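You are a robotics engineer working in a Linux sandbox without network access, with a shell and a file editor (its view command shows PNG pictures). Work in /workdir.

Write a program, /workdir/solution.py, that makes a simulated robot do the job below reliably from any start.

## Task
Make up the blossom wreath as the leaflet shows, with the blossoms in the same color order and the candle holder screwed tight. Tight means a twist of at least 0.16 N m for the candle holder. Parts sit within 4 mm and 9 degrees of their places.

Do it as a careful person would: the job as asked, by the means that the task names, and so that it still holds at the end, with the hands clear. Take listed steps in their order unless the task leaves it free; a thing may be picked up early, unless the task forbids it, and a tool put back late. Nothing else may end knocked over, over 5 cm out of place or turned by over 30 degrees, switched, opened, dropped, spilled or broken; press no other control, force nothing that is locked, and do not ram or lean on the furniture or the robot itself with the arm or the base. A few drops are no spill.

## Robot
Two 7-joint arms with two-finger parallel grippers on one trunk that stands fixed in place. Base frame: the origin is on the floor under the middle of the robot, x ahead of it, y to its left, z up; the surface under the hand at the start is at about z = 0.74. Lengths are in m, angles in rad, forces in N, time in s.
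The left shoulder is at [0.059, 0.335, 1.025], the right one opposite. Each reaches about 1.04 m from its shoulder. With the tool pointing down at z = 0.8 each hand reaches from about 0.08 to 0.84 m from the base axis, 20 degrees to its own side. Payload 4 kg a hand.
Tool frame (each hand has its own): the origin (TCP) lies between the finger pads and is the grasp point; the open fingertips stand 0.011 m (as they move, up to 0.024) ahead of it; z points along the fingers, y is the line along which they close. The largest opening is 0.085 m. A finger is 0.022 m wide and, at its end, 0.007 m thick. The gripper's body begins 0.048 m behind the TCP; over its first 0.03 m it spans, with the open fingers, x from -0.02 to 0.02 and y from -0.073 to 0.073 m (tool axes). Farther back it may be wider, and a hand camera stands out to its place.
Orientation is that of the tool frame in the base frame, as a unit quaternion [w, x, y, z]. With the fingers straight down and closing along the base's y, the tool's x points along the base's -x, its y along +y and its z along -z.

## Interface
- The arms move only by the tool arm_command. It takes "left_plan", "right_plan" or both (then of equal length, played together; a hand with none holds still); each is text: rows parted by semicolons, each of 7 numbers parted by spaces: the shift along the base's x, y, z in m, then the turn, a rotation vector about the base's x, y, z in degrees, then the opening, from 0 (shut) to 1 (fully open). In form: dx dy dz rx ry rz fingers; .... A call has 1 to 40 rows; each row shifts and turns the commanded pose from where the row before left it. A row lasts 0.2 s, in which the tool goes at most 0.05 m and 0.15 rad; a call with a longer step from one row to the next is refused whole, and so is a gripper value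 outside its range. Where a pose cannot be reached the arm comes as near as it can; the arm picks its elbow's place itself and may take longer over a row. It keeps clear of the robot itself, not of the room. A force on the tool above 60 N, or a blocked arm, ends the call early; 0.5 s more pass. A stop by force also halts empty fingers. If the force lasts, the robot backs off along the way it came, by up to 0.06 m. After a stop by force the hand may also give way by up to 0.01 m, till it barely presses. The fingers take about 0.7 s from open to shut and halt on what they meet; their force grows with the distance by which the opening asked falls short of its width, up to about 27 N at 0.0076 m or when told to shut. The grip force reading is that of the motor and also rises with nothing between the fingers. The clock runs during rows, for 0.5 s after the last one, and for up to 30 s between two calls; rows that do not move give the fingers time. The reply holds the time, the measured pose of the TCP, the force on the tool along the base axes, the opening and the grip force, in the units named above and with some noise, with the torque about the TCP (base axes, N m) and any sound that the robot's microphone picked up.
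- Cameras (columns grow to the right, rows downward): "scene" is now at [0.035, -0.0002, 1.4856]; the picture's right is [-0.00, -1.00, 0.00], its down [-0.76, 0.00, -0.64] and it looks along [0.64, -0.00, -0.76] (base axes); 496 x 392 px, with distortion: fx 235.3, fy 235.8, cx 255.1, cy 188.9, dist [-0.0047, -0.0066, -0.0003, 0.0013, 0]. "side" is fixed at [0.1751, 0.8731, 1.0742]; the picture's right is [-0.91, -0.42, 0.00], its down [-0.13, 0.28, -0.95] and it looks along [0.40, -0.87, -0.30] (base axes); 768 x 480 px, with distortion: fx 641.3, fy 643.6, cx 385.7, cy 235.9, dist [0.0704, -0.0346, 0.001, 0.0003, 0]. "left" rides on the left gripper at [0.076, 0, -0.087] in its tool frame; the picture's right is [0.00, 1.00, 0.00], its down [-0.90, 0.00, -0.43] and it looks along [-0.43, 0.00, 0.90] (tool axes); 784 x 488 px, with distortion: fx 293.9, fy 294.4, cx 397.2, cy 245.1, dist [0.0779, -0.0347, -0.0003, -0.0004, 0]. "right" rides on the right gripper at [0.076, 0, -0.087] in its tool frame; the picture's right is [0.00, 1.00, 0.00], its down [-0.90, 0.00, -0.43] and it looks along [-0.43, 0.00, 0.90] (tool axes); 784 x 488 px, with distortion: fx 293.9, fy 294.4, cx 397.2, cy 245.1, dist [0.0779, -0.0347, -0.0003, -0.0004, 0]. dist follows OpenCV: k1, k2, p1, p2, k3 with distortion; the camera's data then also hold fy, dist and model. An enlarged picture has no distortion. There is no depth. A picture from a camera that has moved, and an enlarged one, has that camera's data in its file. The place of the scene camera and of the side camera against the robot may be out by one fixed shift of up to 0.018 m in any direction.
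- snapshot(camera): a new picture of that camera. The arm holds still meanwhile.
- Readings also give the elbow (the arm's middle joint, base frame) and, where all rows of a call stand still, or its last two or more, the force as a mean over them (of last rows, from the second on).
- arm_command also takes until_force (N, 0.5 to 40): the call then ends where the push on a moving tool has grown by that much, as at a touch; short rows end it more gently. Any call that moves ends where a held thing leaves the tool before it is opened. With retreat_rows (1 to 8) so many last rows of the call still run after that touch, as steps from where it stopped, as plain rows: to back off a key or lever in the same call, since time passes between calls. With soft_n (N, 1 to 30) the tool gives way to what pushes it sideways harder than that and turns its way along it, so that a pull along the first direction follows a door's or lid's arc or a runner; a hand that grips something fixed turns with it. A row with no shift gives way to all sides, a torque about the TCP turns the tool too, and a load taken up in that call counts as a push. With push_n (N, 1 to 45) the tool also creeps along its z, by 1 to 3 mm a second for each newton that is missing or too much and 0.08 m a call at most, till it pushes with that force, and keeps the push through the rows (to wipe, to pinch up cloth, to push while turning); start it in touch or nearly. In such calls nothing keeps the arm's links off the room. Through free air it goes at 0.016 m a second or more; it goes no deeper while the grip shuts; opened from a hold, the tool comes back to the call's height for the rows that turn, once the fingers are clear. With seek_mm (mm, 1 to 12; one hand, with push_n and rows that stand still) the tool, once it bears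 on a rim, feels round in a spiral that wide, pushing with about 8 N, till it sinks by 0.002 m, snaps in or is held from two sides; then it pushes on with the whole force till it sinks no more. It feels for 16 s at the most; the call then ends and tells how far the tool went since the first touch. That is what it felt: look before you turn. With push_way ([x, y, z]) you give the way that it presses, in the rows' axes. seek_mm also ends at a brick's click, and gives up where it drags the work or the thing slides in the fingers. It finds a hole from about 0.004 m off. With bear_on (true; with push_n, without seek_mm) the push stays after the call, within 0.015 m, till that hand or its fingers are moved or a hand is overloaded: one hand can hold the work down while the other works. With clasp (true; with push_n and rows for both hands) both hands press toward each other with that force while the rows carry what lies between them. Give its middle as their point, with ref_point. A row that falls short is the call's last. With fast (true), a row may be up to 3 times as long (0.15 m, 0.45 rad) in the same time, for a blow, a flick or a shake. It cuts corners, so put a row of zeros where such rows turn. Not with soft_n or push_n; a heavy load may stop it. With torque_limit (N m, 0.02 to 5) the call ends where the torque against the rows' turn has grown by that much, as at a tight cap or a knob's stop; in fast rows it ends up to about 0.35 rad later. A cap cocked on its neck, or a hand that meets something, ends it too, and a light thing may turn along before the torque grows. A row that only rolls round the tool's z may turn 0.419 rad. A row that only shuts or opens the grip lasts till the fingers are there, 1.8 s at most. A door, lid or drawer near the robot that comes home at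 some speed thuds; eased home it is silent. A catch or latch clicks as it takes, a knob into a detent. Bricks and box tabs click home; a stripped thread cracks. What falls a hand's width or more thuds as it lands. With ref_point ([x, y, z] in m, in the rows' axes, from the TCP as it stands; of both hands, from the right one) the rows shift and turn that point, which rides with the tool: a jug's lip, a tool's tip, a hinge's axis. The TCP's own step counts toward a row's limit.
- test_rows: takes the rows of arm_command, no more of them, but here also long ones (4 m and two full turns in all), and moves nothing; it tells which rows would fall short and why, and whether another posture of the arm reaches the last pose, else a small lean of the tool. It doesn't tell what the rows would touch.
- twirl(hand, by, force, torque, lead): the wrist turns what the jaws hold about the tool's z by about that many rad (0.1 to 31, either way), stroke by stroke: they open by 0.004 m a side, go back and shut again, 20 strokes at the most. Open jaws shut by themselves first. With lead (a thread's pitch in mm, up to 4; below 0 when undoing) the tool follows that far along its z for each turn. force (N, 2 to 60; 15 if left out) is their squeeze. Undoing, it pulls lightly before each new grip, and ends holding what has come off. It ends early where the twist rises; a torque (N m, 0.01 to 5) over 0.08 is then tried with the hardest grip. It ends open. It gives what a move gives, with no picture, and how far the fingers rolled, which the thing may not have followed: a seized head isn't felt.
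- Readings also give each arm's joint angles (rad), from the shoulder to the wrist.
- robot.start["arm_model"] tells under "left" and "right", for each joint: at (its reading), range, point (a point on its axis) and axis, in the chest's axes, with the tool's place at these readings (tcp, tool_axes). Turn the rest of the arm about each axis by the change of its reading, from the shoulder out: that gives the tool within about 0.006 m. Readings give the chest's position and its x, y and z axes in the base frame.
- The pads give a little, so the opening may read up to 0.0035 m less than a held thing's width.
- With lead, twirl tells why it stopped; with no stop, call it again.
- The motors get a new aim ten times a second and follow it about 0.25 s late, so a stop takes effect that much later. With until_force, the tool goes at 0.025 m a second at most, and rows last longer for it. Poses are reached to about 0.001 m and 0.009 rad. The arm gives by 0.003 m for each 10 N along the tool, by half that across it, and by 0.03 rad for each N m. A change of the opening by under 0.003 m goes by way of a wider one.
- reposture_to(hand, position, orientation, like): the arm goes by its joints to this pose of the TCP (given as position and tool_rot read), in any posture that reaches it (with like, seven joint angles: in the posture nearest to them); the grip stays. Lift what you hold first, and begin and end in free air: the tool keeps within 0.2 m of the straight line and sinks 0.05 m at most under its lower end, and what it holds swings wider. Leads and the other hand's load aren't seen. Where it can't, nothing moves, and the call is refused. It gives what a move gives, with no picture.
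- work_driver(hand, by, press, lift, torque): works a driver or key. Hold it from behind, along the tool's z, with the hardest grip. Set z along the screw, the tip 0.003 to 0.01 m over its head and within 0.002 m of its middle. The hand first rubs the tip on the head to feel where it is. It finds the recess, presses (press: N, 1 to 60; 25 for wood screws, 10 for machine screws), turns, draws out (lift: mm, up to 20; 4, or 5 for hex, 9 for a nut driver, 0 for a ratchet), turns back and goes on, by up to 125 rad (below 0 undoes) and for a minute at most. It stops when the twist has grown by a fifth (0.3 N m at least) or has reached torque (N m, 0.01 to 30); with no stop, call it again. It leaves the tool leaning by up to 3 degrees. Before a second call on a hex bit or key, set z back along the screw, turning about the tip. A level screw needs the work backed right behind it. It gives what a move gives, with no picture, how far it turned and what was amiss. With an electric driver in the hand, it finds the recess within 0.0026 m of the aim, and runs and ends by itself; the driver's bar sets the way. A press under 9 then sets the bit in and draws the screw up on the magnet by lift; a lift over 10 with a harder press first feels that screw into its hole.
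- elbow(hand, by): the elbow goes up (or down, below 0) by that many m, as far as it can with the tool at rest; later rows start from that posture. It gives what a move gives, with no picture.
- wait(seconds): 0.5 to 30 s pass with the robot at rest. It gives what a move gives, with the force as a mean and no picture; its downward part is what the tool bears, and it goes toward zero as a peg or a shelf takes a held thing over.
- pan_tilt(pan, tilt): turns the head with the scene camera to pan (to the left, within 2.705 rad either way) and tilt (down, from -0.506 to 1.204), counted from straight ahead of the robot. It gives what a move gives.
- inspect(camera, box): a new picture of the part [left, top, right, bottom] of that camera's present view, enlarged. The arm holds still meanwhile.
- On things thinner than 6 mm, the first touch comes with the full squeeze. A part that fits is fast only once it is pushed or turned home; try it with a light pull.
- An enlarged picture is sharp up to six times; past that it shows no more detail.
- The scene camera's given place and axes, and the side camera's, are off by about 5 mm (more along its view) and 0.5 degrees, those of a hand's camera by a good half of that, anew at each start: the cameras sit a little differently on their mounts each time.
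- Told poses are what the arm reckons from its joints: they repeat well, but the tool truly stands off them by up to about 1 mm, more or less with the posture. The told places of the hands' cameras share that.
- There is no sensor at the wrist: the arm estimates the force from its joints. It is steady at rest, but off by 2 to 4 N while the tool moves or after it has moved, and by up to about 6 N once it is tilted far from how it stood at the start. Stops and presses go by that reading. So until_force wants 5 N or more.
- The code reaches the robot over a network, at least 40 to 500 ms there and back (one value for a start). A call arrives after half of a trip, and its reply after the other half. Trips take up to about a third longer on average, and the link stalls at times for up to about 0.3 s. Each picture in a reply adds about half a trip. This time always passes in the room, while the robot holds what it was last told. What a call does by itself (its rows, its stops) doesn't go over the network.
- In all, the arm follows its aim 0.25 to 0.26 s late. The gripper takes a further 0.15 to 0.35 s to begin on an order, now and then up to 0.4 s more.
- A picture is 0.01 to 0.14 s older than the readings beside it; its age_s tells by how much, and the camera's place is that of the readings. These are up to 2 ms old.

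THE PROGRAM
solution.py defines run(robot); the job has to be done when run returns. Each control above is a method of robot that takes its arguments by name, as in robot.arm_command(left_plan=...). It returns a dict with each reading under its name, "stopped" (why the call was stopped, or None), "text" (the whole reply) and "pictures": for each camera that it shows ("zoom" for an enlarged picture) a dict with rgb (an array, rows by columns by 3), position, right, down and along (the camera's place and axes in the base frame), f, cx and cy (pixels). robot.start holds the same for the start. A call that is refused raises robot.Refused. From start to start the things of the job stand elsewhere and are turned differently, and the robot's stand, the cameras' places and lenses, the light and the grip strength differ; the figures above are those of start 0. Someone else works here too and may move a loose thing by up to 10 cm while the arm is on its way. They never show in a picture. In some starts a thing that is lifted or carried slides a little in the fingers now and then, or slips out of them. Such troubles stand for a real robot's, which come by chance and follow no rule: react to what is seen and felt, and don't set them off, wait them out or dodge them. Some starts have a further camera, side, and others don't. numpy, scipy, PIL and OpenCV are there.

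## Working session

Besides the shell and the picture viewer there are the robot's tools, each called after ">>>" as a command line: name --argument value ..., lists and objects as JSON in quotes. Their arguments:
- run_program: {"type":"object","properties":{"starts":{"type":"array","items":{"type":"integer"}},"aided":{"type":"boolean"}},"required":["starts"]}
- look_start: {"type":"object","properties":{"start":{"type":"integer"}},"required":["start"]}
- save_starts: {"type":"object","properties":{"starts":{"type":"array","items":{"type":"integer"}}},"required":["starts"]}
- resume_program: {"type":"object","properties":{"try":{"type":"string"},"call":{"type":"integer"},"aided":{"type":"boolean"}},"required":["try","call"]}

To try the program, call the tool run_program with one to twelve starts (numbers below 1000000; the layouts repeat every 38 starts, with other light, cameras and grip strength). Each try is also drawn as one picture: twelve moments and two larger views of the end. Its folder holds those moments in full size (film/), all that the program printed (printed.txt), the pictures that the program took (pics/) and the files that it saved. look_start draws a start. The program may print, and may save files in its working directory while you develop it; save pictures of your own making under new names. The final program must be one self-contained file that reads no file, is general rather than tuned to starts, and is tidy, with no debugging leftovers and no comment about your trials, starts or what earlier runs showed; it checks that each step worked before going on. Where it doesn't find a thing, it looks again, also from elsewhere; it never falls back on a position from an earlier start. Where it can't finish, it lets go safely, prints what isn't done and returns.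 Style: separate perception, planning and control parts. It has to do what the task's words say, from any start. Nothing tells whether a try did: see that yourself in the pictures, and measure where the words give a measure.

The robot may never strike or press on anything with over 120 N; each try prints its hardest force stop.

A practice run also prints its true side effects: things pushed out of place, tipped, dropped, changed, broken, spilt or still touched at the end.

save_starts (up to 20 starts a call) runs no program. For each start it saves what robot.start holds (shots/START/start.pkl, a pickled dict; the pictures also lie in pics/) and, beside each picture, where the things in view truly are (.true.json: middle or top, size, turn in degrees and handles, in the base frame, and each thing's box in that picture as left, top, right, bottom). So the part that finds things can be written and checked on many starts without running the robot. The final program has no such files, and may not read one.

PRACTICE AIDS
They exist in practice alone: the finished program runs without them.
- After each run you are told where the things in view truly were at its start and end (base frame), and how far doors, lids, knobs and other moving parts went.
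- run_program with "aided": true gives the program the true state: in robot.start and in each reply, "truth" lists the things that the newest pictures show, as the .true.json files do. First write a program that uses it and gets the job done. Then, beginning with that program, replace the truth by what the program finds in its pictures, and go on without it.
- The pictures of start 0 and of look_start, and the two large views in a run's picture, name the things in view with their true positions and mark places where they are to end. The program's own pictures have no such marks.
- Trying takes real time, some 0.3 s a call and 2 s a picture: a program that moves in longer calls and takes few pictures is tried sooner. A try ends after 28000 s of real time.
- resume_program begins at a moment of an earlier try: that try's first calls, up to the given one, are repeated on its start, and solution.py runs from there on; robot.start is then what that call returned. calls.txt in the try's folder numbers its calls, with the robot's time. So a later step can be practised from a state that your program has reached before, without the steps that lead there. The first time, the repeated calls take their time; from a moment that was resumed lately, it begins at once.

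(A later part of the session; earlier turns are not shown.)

```bash
cd /workdir && ls -la . src dev runs && wc -l src/*.py dev/*.py && cat src/00_head.py src/10_shapes.py
```

```text
.:
total 84
drwxr-xr-x  9 agent agent  4096 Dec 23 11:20 .
drwxr-xr-x 22 root  root   4096 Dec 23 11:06 ..
drwxr-xr-x  2 agent agent  4096 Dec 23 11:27 dev
-rw-r--r--  1 agent agent   788 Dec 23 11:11 mont.py
drwxr-xr-x  2 agent agent  4096 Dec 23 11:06 pics
drwxr-xr-x  7 agent agent  4096 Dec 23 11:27 runs
drwxr-xr-x 22 agent agent  4096 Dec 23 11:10 shots
-rw-r--r--  1 agent agent 43027 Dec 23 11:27 solution.py
drwxr-xr-x  2 agent agent  4096 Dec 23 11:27 src
drwxr-xr-x  3 agent agent  4096 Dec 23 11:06 start0
drwxr-xr-x  2 agent agent  4096 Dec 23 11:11 v

dev:
total 136
drwxr-xr-x 2 agent agent  4096 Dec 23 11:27 .
drwxr-xr-x 9 agent agent  4096 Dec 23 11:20 ..
-rw-r--r-- 1 agent agent  4430 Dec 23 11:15 cal0.py
-rw-r--r-- 1 agent agent   484 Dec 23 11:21 calR.pkl
-rw-r--r-- 1 agent agent  2534 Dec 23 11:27 collect.py
-rw-r--r-- 1 agent agent   817 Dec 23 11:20 common.py
-rw-r--r-- 1 agent agent  2850 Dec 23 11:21 geo1.py
-rw-r--r-- 1 agent agent  2874 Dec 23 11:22 geo2.py
-rw-r--r-- 1 agent agent  3278 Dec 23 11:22 geo3.py
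-rw-r--r-- 1 agent agent  2231 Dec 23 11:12 lib0.py
-rw-r--r-- 1 agent agent 88036 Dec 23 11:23 pickgeo.pkl
-rw-r--r-- 1 agent agent   418 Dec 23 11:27 t.py

runs:
total 28
drwxr-xr-x 7 agent agent 4096 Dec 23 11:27 .
drwxr-xr-x 9 agent agent 4096 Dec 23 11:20 ..
drwxr-xr-x 4 agent agent 4096 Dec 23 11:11 002_start0
drwxr-xr-x 4 agent agent 4096 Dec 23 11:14 003_start0
drwxr-xr-x 4 agent agent 4096 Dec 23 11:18 004_start0
drwxr-xr-x 4 agent agent 4096 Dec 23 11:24 005_start0
drwxr-xr-x 4 agent agent 4096 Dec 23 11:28 006_start0

src:
total 60
drwxr-xr-x 2 agent agent  4096 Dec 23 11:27 .
drwxr-xr-x 9 agent agent  4096 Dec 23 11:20 ..
-rw-r--r-- 1 agent agent  2651 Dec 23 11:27 00_head.py
-rw-r--r-- 1 agent agent 11103 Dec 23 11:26 10_shapes.py
-rw-r--r-- 1 agent agent 10000 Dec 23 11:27 20_vision.py
-rw-r--r-- 1 agent agent  2527 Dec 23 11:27 25_base.py
-rw-r--r-- 1 agent agent  5083 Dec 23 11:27 40_kinematics.py
-rw-r--r-- 1 agent agent  5069 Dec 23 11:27 45_paths.py
-rw-r--r-- 1 agent agent  4060 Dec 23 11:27 60_arm.py
  102 src/00_head.py
  227 src/10_shapes.py
  224 src/20_vision.py
   43 src/25_base.py
   89 src/40_kinematics.py
  102 src/45_paths.py
   98 src/60_arm.py
   71 dev/cal0.py
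   35 dev/collect.py
   13 dev/common.py
   43 dev/geo1.py
   43 dev/geo2.py
   51 dev/geo3.py
   32 dev/lib0.py
    6 dev/t.py
 1179 total
"""Makes up the blossom wreath kit with a two-armed robot.

The file has five parts: geometry helpers, the kit's shapes, perception,
planning and control. Lengths are in m, angles in rad, poses are 4 x 4 matrices.
"""
from copy import copy
from dataclasses import dataclass
from functools import lru_cache
from itertools import combinations

import cv2
import numpy as np
from scipy.optimize import least_squares
from scipy.spatial.transform import Rotation

# =============================================================================
# Geometry helpers
# =============================================================================

MM = 0.001
DEG = np.pi / 180
UP = np.array([0.0, 0.0, 1.0])


def unit(v):
    v = np.asarray(v, float)
    return v / np.maximum(np.linalg.norm(v, axis=-1, keepdims=True), 1e-12)


def turn(rotvec):
    return cv2.Rodrigues(np.array(rotvec, float))[0]


def rotvec(rotation):
    return Rotation.from_matrix(rotation).as_rotvec()


def make_pose(position=(0, 0, 0), rotation=np.eye(3)):
    pose = np.eye(4)
    pose[:3, :3], pose[:3, 3] = rotation, position
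    return pose


def inverse(pose):
    return make_pose(-pose[:3, :3].T @ pose[:3, 3], pose[:3, :3].T)


def apply(pose, points):
    return np.asarray(points) @ pose[:3, :3].T + pose[:3, 3]


def shifted(pose, shift):
    return make_pose(pose[:3, 3] + shift, pose[:3, :3])


def nudged(pose, step):
    """The pose shifted by step[:3] and turned about its origin by step[3:]."""
    return make_pose(pose[:3, 3] + step[:3], turn(step[3:]) @ pose[:3, :3])


def step_between(start, end):
    return np.r_[end[:3, 3] - start[:3, 3], rotvec(end[:3, :3] @ start[:3, :3].T)]


def spun(pose, angle):
    """The pose turned about its own z."""
    return pose @ make_pose(rotation=turn(UP * angle))


def heading(angle):
    angle = np.asarray(angle, float)
    return np.stack([np.cos(angle), np.sin(angle), np.zeros_like(angle)], -1)


def azimuth(v):
    return np.arctan2(v[1], v[0])


def wrap(angle, period=2 * np.pi):
    return (angle + period / 2) % period - period / 2


def angle_between(a, b):
    return np.arctan2(np.linalg.norm(np.cross(a, b)), np.dot(a, b))


def swing(a, b):
    """The least rotation that takes direction a to direction b."""
    return turn(unit(np.cross(a, b) + [1e-11, 0, 0]) * angle_between(a, b))


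def tilt_of(pose):
    return angle_between(pose[:3, 2], UP)


def flat_distance(a, b):
    return np.linalg.norm((np.asarray(a) - b)[..., :2], axis=-1)


def pointing_down(yaw):
    """Tool axes with the fingers down and the hand camera toward yaw."""
    return np.c_[heading(yaw), heading(yaw - np.pi / 2), -UP]
# =============================================================================
# The kit's shapes
#
# contours(eye) gives, in the shape's own frame, points on its edges, their
# tangents and whether each is seen from eye. faint is the contrast at which
# one of its edges counts half, and hulls are point sets whose convex hulls
# together cover the shape.
# =============================================================================


def joined(pieces):
    return tuple(np.concatenate(column) for column in zip(*pieces))


def arc(radius, z, count, start=0.0, end=2 * np.pi):
    angles = start + (np.arange(count) + 0.5) / count * (end - start)
    return radius * heading(angles) + z * UP, heading(angles + np.pi / 2)


def line(start, end, count):
    shares = (np.arange(count)[:, None] + 0.5) / count
    return start + shares * (end - start), np.tile(unit(end - start), (count, 1))


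class Turned:
    """A solid of revolution, in mm.

    bands are its slices (z0, z1, outer radius at z0 and at z1, inner radius),
    rims the circles (radius, z) that show as edges.
    """

    def __init__(self, bands, rims, spacing=2.0, faint=0.06, opaque=True):
        self.bands, self.spacing = np.array(bands) * MM, spacing * MM
        self.rims = joined(arc(r * MM, z * MM, int(2 * np.pi * r / spacing) + 1) for r, z in rims)
        self.faint, self.opaque = faint, opaque
        self.radius, self.height = self.bands[:, 2:4].max(), self.bands[:, 1].max()
        self.hulls = [np.r_[arc(r0, z0, 16)[0], arc(r1, z1, 16)[0]] for z0, z1, r0, r1, _ in self.bands]

    def contours(self, eye):
        pieces = [self.rims]
        for z0, z1, r0, r1, _ in self.bands:
            cosine = (r0 + (r1 - r0) * (eye[2] - z0) / (z1 - z0)) / (np.hypot(*eye[:2]) + 1e-9)
            for side in (-1, 1):
                way = heading(azimuth(eye) + side * np.arccos(np.clip(cosine, -1, 1)))
                points, tangents = line(r0 * way + z0 * UP, r1 * way + z1 * UP,
                                        int((z1 - z0) / self.spacing + 0.5))
                pieces.append((points, tangents * (abs(cosine) < 0.9)))
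        points, tangents = joined(pieces)
        return points, tangents, tangents.any(1) & ~self.hides(points, eye)

    def hides(self, points, eye):
        hidden = np.zeros(len(points), bool)
        if self.opaque:
            steps = np.linspace(0.15, 1, 24) ** 2 * np.hypot(2 * self.radius, self.height)
            way = points[:, None] + unit(eye - points)[:, None] * steps[:, None]
            r, z = np.hypot(way[..., 0], way[..., 1]), way[..., 2]
            for z0, z1, r0, r1, inner in self.bands:
                outer = r0 + (r1 - r0) * (z - z0) / (z1 - z0)
                hidden |= np.any((z > z0) & (z < z1) & (r >= inner) & (r < outer - 0.03 * MM), 1)
        return hidden


class Pick(Turned):
    """A stem and a knob with a crown of petals or leaves between them.

    crown is a list of closed or open polylines along the crown's outer edge.
    """

    def __init__(self, bands, rims, crown, folds):
        super().__init__(bands, rims, spacing=1.2, faint=0.08)
        self.edge = np.concatenate(crown)
        self.rims = joined([(self.edge, np.concatenate([unit(np.gradient(c, axis=0)) for c in crown])), self.rims])
        self.crown_z, self.reach = self.edge[:, 2].mean(), flat_distance(self.edge, 0).max()
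        self.hulls += [np.r_[c, [self.bands[2, 1] * UP]] for c in crown]
        self.folds = folds

    def contours(self, eye):
        points, tangents, seen = super().contours(eye)
        share = (self.crown_z - points[:, 2]) / (eye[2] - points[:, 2] + 1e-9)
        behind = (share > 0) & (flat_distance(points + share[:, None] * (eye - points), 0) < self.reach)
        behind[:len(self.edge)] = False
        return points, tangents, seen & ~behind


class Wire:
    """A shape whose contours are seen from anywhere above it."""

    def __init__(self, pieces, hulls=(), faint=0.08):
        self.points, self.tangents = joined(pieces)
        self.hulls, self.faint = hulls, faint

    def contours(self, eye):
        return self.points, self.tangents, np.ones(len(self.points), bool)


class Group:
    """Shapes that stand in fixed poses against each other."""

    faint = 0.08

    def __init__(self, members):
        self.members = members

    def contours(self, eye):
        pieces = []
        for shape, pose in self.members:
            points, tangents, seen = shape.contours(apply(inverse(pose), eye))
            pieces.append((apply(pose, points), tangents @ pose[:3, :3].T, seen))
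        return joined(pieces)


BASE_RADIUS, BASE_THICKNESS = 135 * MM, 14 * MM
RING_INNER, RING_MIDDLE, RING_HEIGHT = 92 * MM, 113.5 * MM, 18 * MM
STEM_LENGTH = 16 * MM

# The edge of a blossom's petals, every 3 degrees: its radius and its height, in mm.
PETAL_RADII = (
    25.7, 26.4, 26.7, 26.6, 26.5, 26.3, 26.4, 26.4, 26.3, 26.2, 25.8, 25.1, 24.8, 25.7, 26.2,
    26.5, 26.6, 26.7, 26.7, 26.7, 26.9, 27.0, 26.7, 26.4, 26.1, 26.9, 27.1, 26.9, 26.6, 26.4,
    26.4, 26.4, 26.4, 26.2, 25.8, 25.2, 24.5, 25.3, 25.6, 25.8, 25.9, 25.9, 25.8, 26.0, 26.1,
    26.0, 25.9, 25.3, 25.2, 25.8, 26.0, 25.9, 25.9, 25.8, 25.8, 25.8, 25.7, 25.5, 25.4, 24.9,
    24.1, 24.8, 25.4, 25.8, 25.9, 26.0, 26.0, 26.0, 26.1, 26.2, 26.2, 25.9, 25.5, 25.4, 26.0,
    26.2, 26.1, 26.0, 26.0, 25.9, 26.1, 26.0, 25.9, 25.5, 25.0, 24.8, 25.5, 25.9, 26.2, 26.3,
    26.3, 26.3, 26.4, 26.5, 26.6, 26.4, 25.9, 25.5, 26.2, 26.4, 26.5, 26.4, 26.2, 26.2, 26.3,
    26.2, 26.0, 25.7, 25.3, 25.6, 26.0, 26.3, 26.4, 26.4, 26.4, 26.4, 26.6, 26.6, 26.5, 26.0,
)
PETAL_HEIGHTS = (
    32.2, 32.9, 33.0, 32.7, 32.3, 32.0, 32.3, 32.3, 32.4, 32.5, 32.5, 32.3, 31.5, 31.7, 32.0,
    32.0, 32.2, 32.2, 32.4, 32.5, 32.7, 32.5, 32.1, 31.6, 31.7, 31.7, 32.6, 33.2, 33.2, 33.1,
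    33.2, 33.3, 33.3, 33.3, 33.2, 33.0, 32.5, 31.2, 31.4, 31.5, 31.6, 31.6, 31.7, 31.6, 31.3,
    31.4, 31.7, 32.2, 32.5, 32.8, 32.7, 32.3, 31.9, 31.9, 32.0, 32.2, 32.4, 32.5, 32.3, 32.2,
    32.0, 30.8, 30.9, 31.0, 31.1, 31.2, 31.3, 31.2, 31.2, 31.2, 31.6, 32.1, 32.4, 32.5, 32.5,
    32.1, 31.8, 31.8, 32.0, 32.1, 32.2, 32.3, 32.4, 32.4, 32.3, 31.0, 30.9, 31.1, 31.2, 31.3,
    31.4, 31.5, 31.5, 31.3, 31.4, 31.9, 32.2, 32.5, 32.7, 32.4, 32.1, 31.9, 31.9, 32.1, 32.2,
    32.3, 32.3, 32.3, 31.5, 31.4, 31.7, 31.8, 32.0, 32.0, 32.1, 32.1, 31.7, 31.3, 31.5, 31.8,
)
# Half of a leaf's edge from stalk to tip (x, y, z), and the five leaves' lengths, in mm.
LEAF_EDGE = ((11, 4.2, 19.8), (13, 6.1, 20.2), (16, 8.2, 20.9), (19, 9.4, 21.5), (22, 9.7, 21.9), (25, 9.2, 22.1),
             (28, 7.6, 22.0), (31, 5.2, 21.7), (34, 1.7, 21.1), (34.7, 0.0, 20.8))
LEAF_LENGTHS = (35.8, 34.8, 34.7, 34.7, 35.4)


def quarter_shape():
    """A ring quarter: the origin is under its middle eyelet, x points outward."""
    top = RING_HEIGHT * UP - RING_MIDDLE * heading(0)
    pieces = [arc(RING_INNER, 0, 36, -44 * DEG, 44 * DEG), arc(BASE_RADIUS, 0, 44, -44 * DEG, 44 * DEG)]
    pieces += [line(RING_INNER * way, BASE_RADIUS * way, 10) for way in heading([-44.53 * DEG, 44.53 * DEG])]
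    holes = [(-15, 4.4), (15, 4.4)] + [(angle, radius) for angle in (-30, 0, 30) for radius in (3.05, 6.0)]
    for angle, radius in holes:
        points, tangents = arc(radius * MM, 0, 16)
        pieces.append((points + RING_MIDDLE * heading(angle * DEG), tangents))
    hulls = [np.array([top + r * heading((start + a) * DEG) - z * UP
                       for r in (RING_INNER, BASE_RADIUS) for a in (0, 7.5, 15) for z in (0, RING_HEIGHT)])
             for start in range(-45, 45, 15)]
    return Wire([(points + top, tangents) for points, tangents in pieces], hulls)


def leaf_edges():
    half = np.array([np.interp(np.linspace(0, 9, 16), range(10), column) for column in zip(*LEAF_EDGE)]).T
    leaf = np.r_[half[:-1] * [1, -1, 1], half[::-1]] * MM
    return [leaf * [length / LEAF_EDGE[-1][0], 1, 1] @ turn(UP * k * 72 * DEG).T
            for k, length in enumerate(LEAF_LENGTHS)]


def petal_edge():
    return (heading(np.arange(120) * 3 * DEG) * np.c_[PETAL_RADII].T + np.outer(PETAL_HEIGHTS, UP)) * MM


STEM = [(0, 2, 1.8, 2.9, 0), (2, 16, 2.9, 2.9, 0)]
SHAPES = {
    "quarter": quarter_shape(),
    "dish": Turned([(0, 12.2, 30.1, 30.1, 27), (0, 2.7, 27.1, 27.1, 4)],
                   [(29.5, 12.5), (27.6, 12.5), (30.1, 0.4), (27, 2.7), (4.1, 2.7)]),
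    "holder": Turned([(15, 33, 21.1, 21.1, 18), (13, 15, 21.1, 21.1, 0), (0, 13, 11, 11, 0)],
                     [(20.45, 33.4), (18.65, 33.4), (21.1, 13.4), (18, 15), (11, 0.3)]),
    "candle": Turned([(0, 56.5, 17, 17, 0), (56.5, 58, 17, 16, 0), (58, 66, 2, 4.4, 0), (66, 78, 4.4, 0.5, 0)],
                     [(17, 1), (16, 58)]),
    "glass": Turned([(0, 114, 26.2, 26.2, 23.2)], [(26.2, 114), (23.2, 114), (26.2, 0), (23.2, 0)],
                    faint=0.03, opaque=False),
    "leaf": Pick(STEM + [(16, 20, 8, 8, 0), (20, 24, 5.5, 6.85, 0), (24, 34, 6.85, 6.85, 0), (34, 38, 6.85, 4, 0)],
                 [(4, 38), (8, 20), (1.8, 0)], leaf_edges(), folds=5),
    "blossom": Pick(STEM + [(16, 26, 8, 8, 0), (28, 41, 6.2, 6.2, 0), (41, 44, 6.2, 4, 0)],
                    [(4, 44), (1.8, 0)], [petal_edge()], folds=1),
}
PEG = Turned([(0, 14.4, 4, 4, 0), (14.4, 17.4, 4, 2.4, 0)], [(4, 0), (2.4, 17.4)])
STUD = Turned([(0, 11, 3, 3, 0), (11, 13, 3, 2, 0)], [(3, 0), (2, 13)])
BASE_RIM = Wire([arc(BASE_RADIUS, -1.6 * MM, 100)])


def peg_poses(quarter):
    """Poses on the base, whose origin is the middle of its top face."""
    return [make_pose(RING_MIDDLE * heading((90 * quarter + angle) * DEG)) for angle in (30, 60)]


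BARE_BASE = Group([(BASE_RIM, np.eye(4)), (STUD, np.eye(4))]
                  + [(PEG, pose) for quarter in range(4) for pose in peg_poses(quarter)])

WIDEST = 85 * MM


def fingertip_depth(opening):
    """How far ahead of the TCP the fingertips stand; they swing on an arc."""
    return np.sqrt((57.15 * MM) ** 2 - (opening / 2 - 5.8 * MM) ** 2) - 33 * MM


def box_corners(low, high):
    return np.stack(np.meshgrid(*zip(low, high)), -1).reshape(-1, 3)


def finger_hulls(opening):
    """The pads, the finger ends and the links behind them, in the tool frame."""
    y, tip = opening / 2 / MM, fingertip_depth(opening) / MM
    hulls = [box_corners((-11.5, y, tip - 38), (11.5, y + 7.5, tip)),
             np.r_[box_corners((-8, y + 7, tip - 4), (8, y + 9, tip - 3)),
                   box_corners((-14, y + 4, tip - 48), (14, y + 20, tip - 36))],
             np.r_[box_corners((-19, y + 3, tip - 60), (19, y + 31, tip - 42)),
                   box_corners((-20, 6, -85), (20, 52 + y / 2, -65))]]
    return [hull * [MM, side * MM, MM] for hull in hulls for side in (-1, 1)]


# The palm, the wrist, the camera on its bracket and the two housings on the wrist.
PALM = box_corners((-37, -40, -150), (37, 40, -62)) * MM
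HAND_HULLS = [PALM,
              box_corners((-44, -44, -350), (44, 44, -150)) * MM,
              box_corners((30, -20, -125), (103, 20, -77)) * MM,
              box_corners((30, -47, -170), (80, 47, -135)) * MM,
              box_corners((-56, -20, -120), (-30, 20, -75)) * MM]
```

```bash
cd /workdir && cat src/20_vision.py src/25_base.py
```

```text
# =============================================================================
# Perception: pictures and the fitting of shapes to their edges
# =============================================================================


class View:
    """A picture with the pose of its camera and a mask of what is not to be used in it."""

    def __init__(self, picture, pose):
        self.rgb = np.ascontiguousarray(picture["rgb"])
        self.focal = np.array([picture["f"], picture.get("fy", picture["f"])])
        self.middle = np.array([picture["cx"], picture["cy"]]) - 0.5
        self.dist = picture.get("dist")
        self.pose = pose
        self.clear = np.pad(np.ones(np.array(self.rgb.shape[:2]) - 6, np.uint8), 3)
        self._smoothed = {}

    @property
    def eye(self):
        return self.pose[:3, 3]

    def project(self, points):
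        local = (points - self.eye) @ self.pose[:3, :3]
        flat = local[..., :2] / np.maximum(local[..., 2:], 1e-4)
        if self.dist is not None:
            k1, k2, p1, p2, k3 = self.dist
            x, y = np.moveaxis(np.clip(flat, -3, 3), -1, 0)
            r2 = np.minimum(x * x + y * y, 2.8)
            radial = 1 + r2 * (k1 + r2 * (k2 + r2 * k3))
            flat = np.stack([x * radial + 2 * p1 * x * y + p2 * (r2 + 2 * x * x),
                             y * radial + 2 * p2 * x * y + p1 * (r2 + 2 * y * y)], -1)
        return flat * self.focal + self.middle

    def rays(self, pixels):
        flat = (np.asarray(pixels, float) - self.middle) / self.focal
        if self.dist is not None:
            flat = cv2.undistortPoints(flat.reshape(-1, 1, 2), np.eye(3),
                                       np.asarray(self.dist)).reshape(flat.shape)
        return unit(np.concatenate([flat, np.ones_like(flat[..., :1])], -1) @ self.pose[:3, :3].T)

    def at_height(self, pixels, z):
        rays = self.rays(pixels)
        return self.eye + rays * (z - self.eye[2]) / np.minimum(rays[..., 2:], -1e-3)

    def pixel_size(self, point):
        return max((point - self.eye) @ self.pose[:3, 2], 0.01) / self.focal[0]

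    def without(self, hulls):
        """The same view with whatever the hulls cover masked out."""
        view = copy(self)
        view.clear = self.clear.copy()
        for hull in hulls:
            corners = cv2.convexHull(np.clip(self.project(hull), -2e4, 2e4).astype(np.int32))
            cv2.fillConvexPoly(view.clear, corners, 0)
            cv2.polylines(view.clear, [corners], True, 0, 5)
        return view

    def shows(self, points):
        return sample(self.clear, self.project(points)) > 0

    def colours(self, pixels, blur=0.7):
        blur = round(blur, 1)
        if blur not in self._smoothed:
            if len(self._smoothed) > 3:
                self._smoothed.clear()
            self._smoothed[blur] = cv2.GaussianBlur(self.rgb.astype(np.float32), (0, 0), blur)
        return sample(self._smoothed[blur], pixels)


def told_pose(picture):
    axes = np.c_[picture["right"], picture["down"], picture["along"]]
    return make_pose(picture["position"], turn(rotvec(axes)))


def sample(image, pixels):
    """Reads an image between its pixels, for an array of places of any shape."""
    count = pixels.size // 2
    grid = np.zeros((-(-max(count, 1) // 1024) * 1024, 2), np.float32)
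    grid[:count] = np.clip(pixels.reshape(-1, 2), -1e4, 1e4)
    values = cv2.remap(image, grid.reshape(-1, 1024, 2), None, cv2.INTER_LINEAR,
                       borderMode=cv2.BORDER_REPLICATE)
    return values.reshape(len(grid), -1)[:count].reshape(pixels.shape[:-1] + image.shape[2:])


def contrast(a, b):
    """How much two colours differ; a change of hue counts for more than one of light."""
    change = a - b
    light = change.mean(-1)
    return np.sqrt(light ** 2 + 3 * ((change - light[..., None]) ** 2).sum(-1))


@dataclass
class Edges:
    """Edges of one picture that were matched to points of a shape's contours."""
    view: View
    index: np.ndarray
    points: np.ndarray
    pixels: np.ndarray
    normals: np.ndarray
    weights: np.ndarray

    def misses(self, pose):
        return ((self.view.project(apply(pose, self.points)) - self.pixels) * self.normals).sum(1)


def outline(view, shape, pose):
    """The seen contour points of a shape, with their pixels and normals."""
    points, tangents, seen = shape.contours(apply(inverse(pose), view.eye))
    index = np.flatnonzero(seen & view.shows(apply(pose, points)))
    pixels = view.project(apply(pose, points[index]))
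    along = unit(view.project(apply(pose, points[index] + 1e-5 * tangents[index])) - pixels)
    return index, points[index], pixels, along[:, ::-1] * [1, -1]


def edge_profiles(view, pixels, normals, offsets, faint):
    """Contrast, and edge strength from 0 to 1, at even offsets along each normal."""
    step = offsets[1] - offsets[0]
    across = np.r_[offsets[0] - step, offsets, offsets[-1] + step]
    places = pixels[:, None] + across[:, None] * normals[:, None]
    aside = 1.5 * step * (normals[:, None, ::-1] * [1, -1])
    left, middle, right = (view.colours(places + k * aside, 0.7 * step) for k in (-1, 0, 1))
    mean = (left + middle + right) / 3
    strength = contrast(mean[:, 2:], mean[:, :-2])
    slant = contrast(left[:, 1:-1], right[:, 1:-1])
    floor = faint * (mean[:, 1:-1].mean(-1) + 40)
    return strength, strength ** 2 / (strength ** 2 + 2 * slant ** 2 + floor ** 2)


def match_edges(view, shape, pose, reach):
    """For each seen contour point, the likeliest edge within reach."""
    index, points, pixels, normals = outline(view, shape, pose)
    span = max(reach / view.pixel_size(pose[:3, 3]), 2.5)
    step = 2.0 ** max(0, np.ceil(np.log2(span / 14)))
    offsets = np.arange(-np.ceil(span / step) - 1, np.ceil(span / step) + 2) * step
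    raw, strength = edge_profiles(view, pixels, normals, offsets, shape.faint)
    before, here, after = raw[:, :-2], raw[:, 1:-1], raw[:, 2:]
    merit = strength[:, 1:-1] * ((here >= before) & (here > after))
    nearness = np.exp(-(offsets[1:-1] / span) ** 2)
    best = np.arange(len(index)), (merit * here ** 0.25 * nearness).argmax(1)
    bend = np.minimum(before[best] - 2 * here[best] + after[best], -1e-9)
    offset = offsets[1:-1][best[1]] + step * np.clip((before[best] - after[best]) / (2 * bend), -1, 1)
    return Edges(view, index, points, pixels + offset[:, None] * normals, normals, merit[best])


@dataclass
class Fit:
    """A fitted pose; support is the share of the contour that lies on edges."""
    pose: np.ndarray
    support: float


def stiffness(shifts, turns, axes=np.eye(3)):
    """A prior for fit_pose, from the likely shifts along and turns about given axes."""
    frame = np.kron(np.eye(2), axes)
    spread = np.r_[np.broadcast_to(shifts, 3), np.broadcast_to(turns, 3)]
    return frame @ np.diag(spread ** -2.0) @ frame.T


def fit_pose(shape, pose, views, prior, reaches=(3 * MM, 1.5 * MM, 0.8 * MM, 0.5 * MM), anchor=None):
    """Moves a shape till its contours lie on the pictures' edges."""
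    anchor = pose if anchor is None else anchor
    for reach in reaches:
        matches = [match_edges(view, shape, pose, reach) for view in views]
        slopes = [np.stack([(m.misses(nudged(pose, d)) - m.misses(pose)) / 1e-5
                            for d in 1e-5 * np.eye(6)], 1) for m in matches]
        for softness in (0.6, 0.4, 0.25, 0.25):
            normal, pull = prior.copy(), prior @ step_between(pose, anchor)
            for m, slope in zip(matches, slopes):
                size = m.view.pixel_size(pose[:3, 3])
                miss = m.misses(pose)
                weight = m.weights / (1 + (miss / max(softness * reach / size, 0.7)) ** 2) ** 2
                weight /= max(1.0, 0.25 * MM / size) ** 2
                normal += slope.T @ (slope * weight[:, None])
                pull -= slope.T @ (weight * miss)
            pose = nudged(pose, np.linalg.solve(normal, pull))
    return Fit(pose, edge_support(matches, pose))


def edge_support(matches, pose):
    hits = [m.weights * np.exp(-(m.misses(pose) / max(1.2, 0.3 * MM / m.view.pixel_size(pose[:3, 3]))) ** 2)
            for m in matches]
    hits = np.concatenate(hits)
    return hits.sum() / max(len(hits), 30)


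def edge_scores(view, shape, reference, poses, coarseness):
    """How well a shape's contours lie on edges in each of many poses near a reference.

    Gives the summed edge strength and the number of points seen, for each pose.
    """
    points, tangents, seen = shape.contours(apply(inverse(reference), view.eye))
    ends = np.stack([points[seen], points[seen] + 1e-4 * tangents[seen]])[:, ::max(1, seen.sum() // 100)]
    placed = ends[:, None] @ poses[:, :3, :3].transpose(0, 2, 1) + poses[:, None, :3, 3]
    pixels, ahead = view.project(placed)
    along = unit(ahead - pixels)
    blur = 2 ** (np.round(2 * np.log2(max(0.7, coarseness / view.pixel_size(reference[:3, 3])))) / 2)
    across = 1.3 * blur * along[..., ::-1] * [1, -1]
    a, b, c, d = view.colours(pixels + np.stack([across, -across, 1.3 * blur * along, -1.3 * blur * along]), blur)
    strength, slant = contrast(a, b) ** 2, contrast(c, d) ** 2
    floor = (2 * shape.faint * ((a + b).mean(-1) / 2 + 40)) ** 2
    shown = sample(view.clear, pixels) > 0
    return (shown * strength / (strength + 6 * slant + floor)).sum(1), shown.sum(1)


def grid(*axes):
    return np.stack(np.meshgrid(*axes, indexing="ij"), -1).reshape(-1, len(axes))


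def spread(half, step):
    count = int(np.ceil(half / step - 1e-9))
    return np.arange(-count, count + 1) * step


def best_shift(shape, pose, views, shifts, coarseness):
    """The best of the pose's shifted copies."""
    poses = np.tile(pose, (len(shifts), 1, 1))
    poses[:, :3, 3] += shifts
    total, count = np.sum([edge_scores(view, shape, pose, poses, coarseness) for view in views], 0)
    scores = total / (count + 40)
    return Fit(poses[scores.argmax()], scores.max())


def best_of(fits):
    return max(fits, key=lambda fit: fit.support)
# =============================================================================
# Perception: the wreath base, and the cameras' calibration on it
# =============================================================================


def find_base(views, height):
    """The base's place, roughly and without its turn, by its round edge."""
    shifts = grid(spread(0.06, 0.012), spread(0.06, 0.012), [0])
    tiles = grid(np.arange(0.25, 0.8, 0.13), spread(0.39, 0.13), [height])
    rough = best_of(best_shift(BASE_RIM, make_pose(tile), views, shifts, 7 * MM) for tile in tiles)
    return best_shift(BASE_RIM, rough.pose, views, shifts / 4, 5 * MM)


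def fit_bare_base(view, rough):
    """The pose of the base in one view, from a place that is up to a few cm off."""
    shifts = grid(spread(0.03, 0.005), spread(0.03, 0.005), spread(0.024, 0.008))
    pose = best_shift(BASE_RIM, rough, [view], shifts, 3 * MM).pose
    pose = fit_pose(BASE_RIM, pose, [view], stiffness(0.02, 1e-4), (6 * MM, 3 * MM, 2 * MM)).pose
    angles = np.arange(-45, 45, 0.5) * DEG
    pegs = np.array([p[:3, 3] + z * UP for k in range(4) for p in peg_poses(k) for z in (4 * MM, 12 * MM)])
    places = np.array([apply(spun(pose, angle), pegs) for angle in angles])
    shown = view.shows(places)
    light = np.log(view.colours(view.project(places), 2 * MM / view.pixel_size(pose[:3, 3]))[..., 1] + 10)
    pose = spun(pose, angles[((light * shown).sum(1) / np.maximum(shown.sum(1), 1)).argmin()])
    return fit_pose(BARE_BASE, pose, [view], stiffness(0.02, 0.05), (4 * MM, 3 * MM, 2 * MM, MM, MM))


def calibrate(tools, views, bases, mount):
    """The camera's pose on the tool, and the base's pose, from views of the bare base."""
    matches = [match_edges(view, BARE_BASE, base, MM) for view, base in zip(views, bases)]

    def misses(x):
        errors = [x[:6] / 0.01, x[12:] / np.resize([1e-4] * 3 + [7e-4] * 3, len(x) - 12)]
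        for tool, edges, slack in zip(tools, matches, x[12:].reshape(-1, 6)):
            edges.view.pose = nudged(tool, slack) @ nudged(mount, x[:6])
            errors.append(edges.misses(nudged(bases[0], x[6:12])) * np.sqrt(edges.weights))
        return np.concatenate(errors)

    for edges, base in zip(matches, bases):
        on_rim = edges.index < len(BASE_RIM.points)
        edges.weights = edges.weights * np.where(on_rim, 0.05, 1) / (1 + edges.misses(base) ** 2) ** 2
    x = least_squares(misses, np.zeros(12 + 6 * len(views)), x_scale=MM).x
    return nudged(mount, x[:6]), nudged(bases[0], x[6:12])
```

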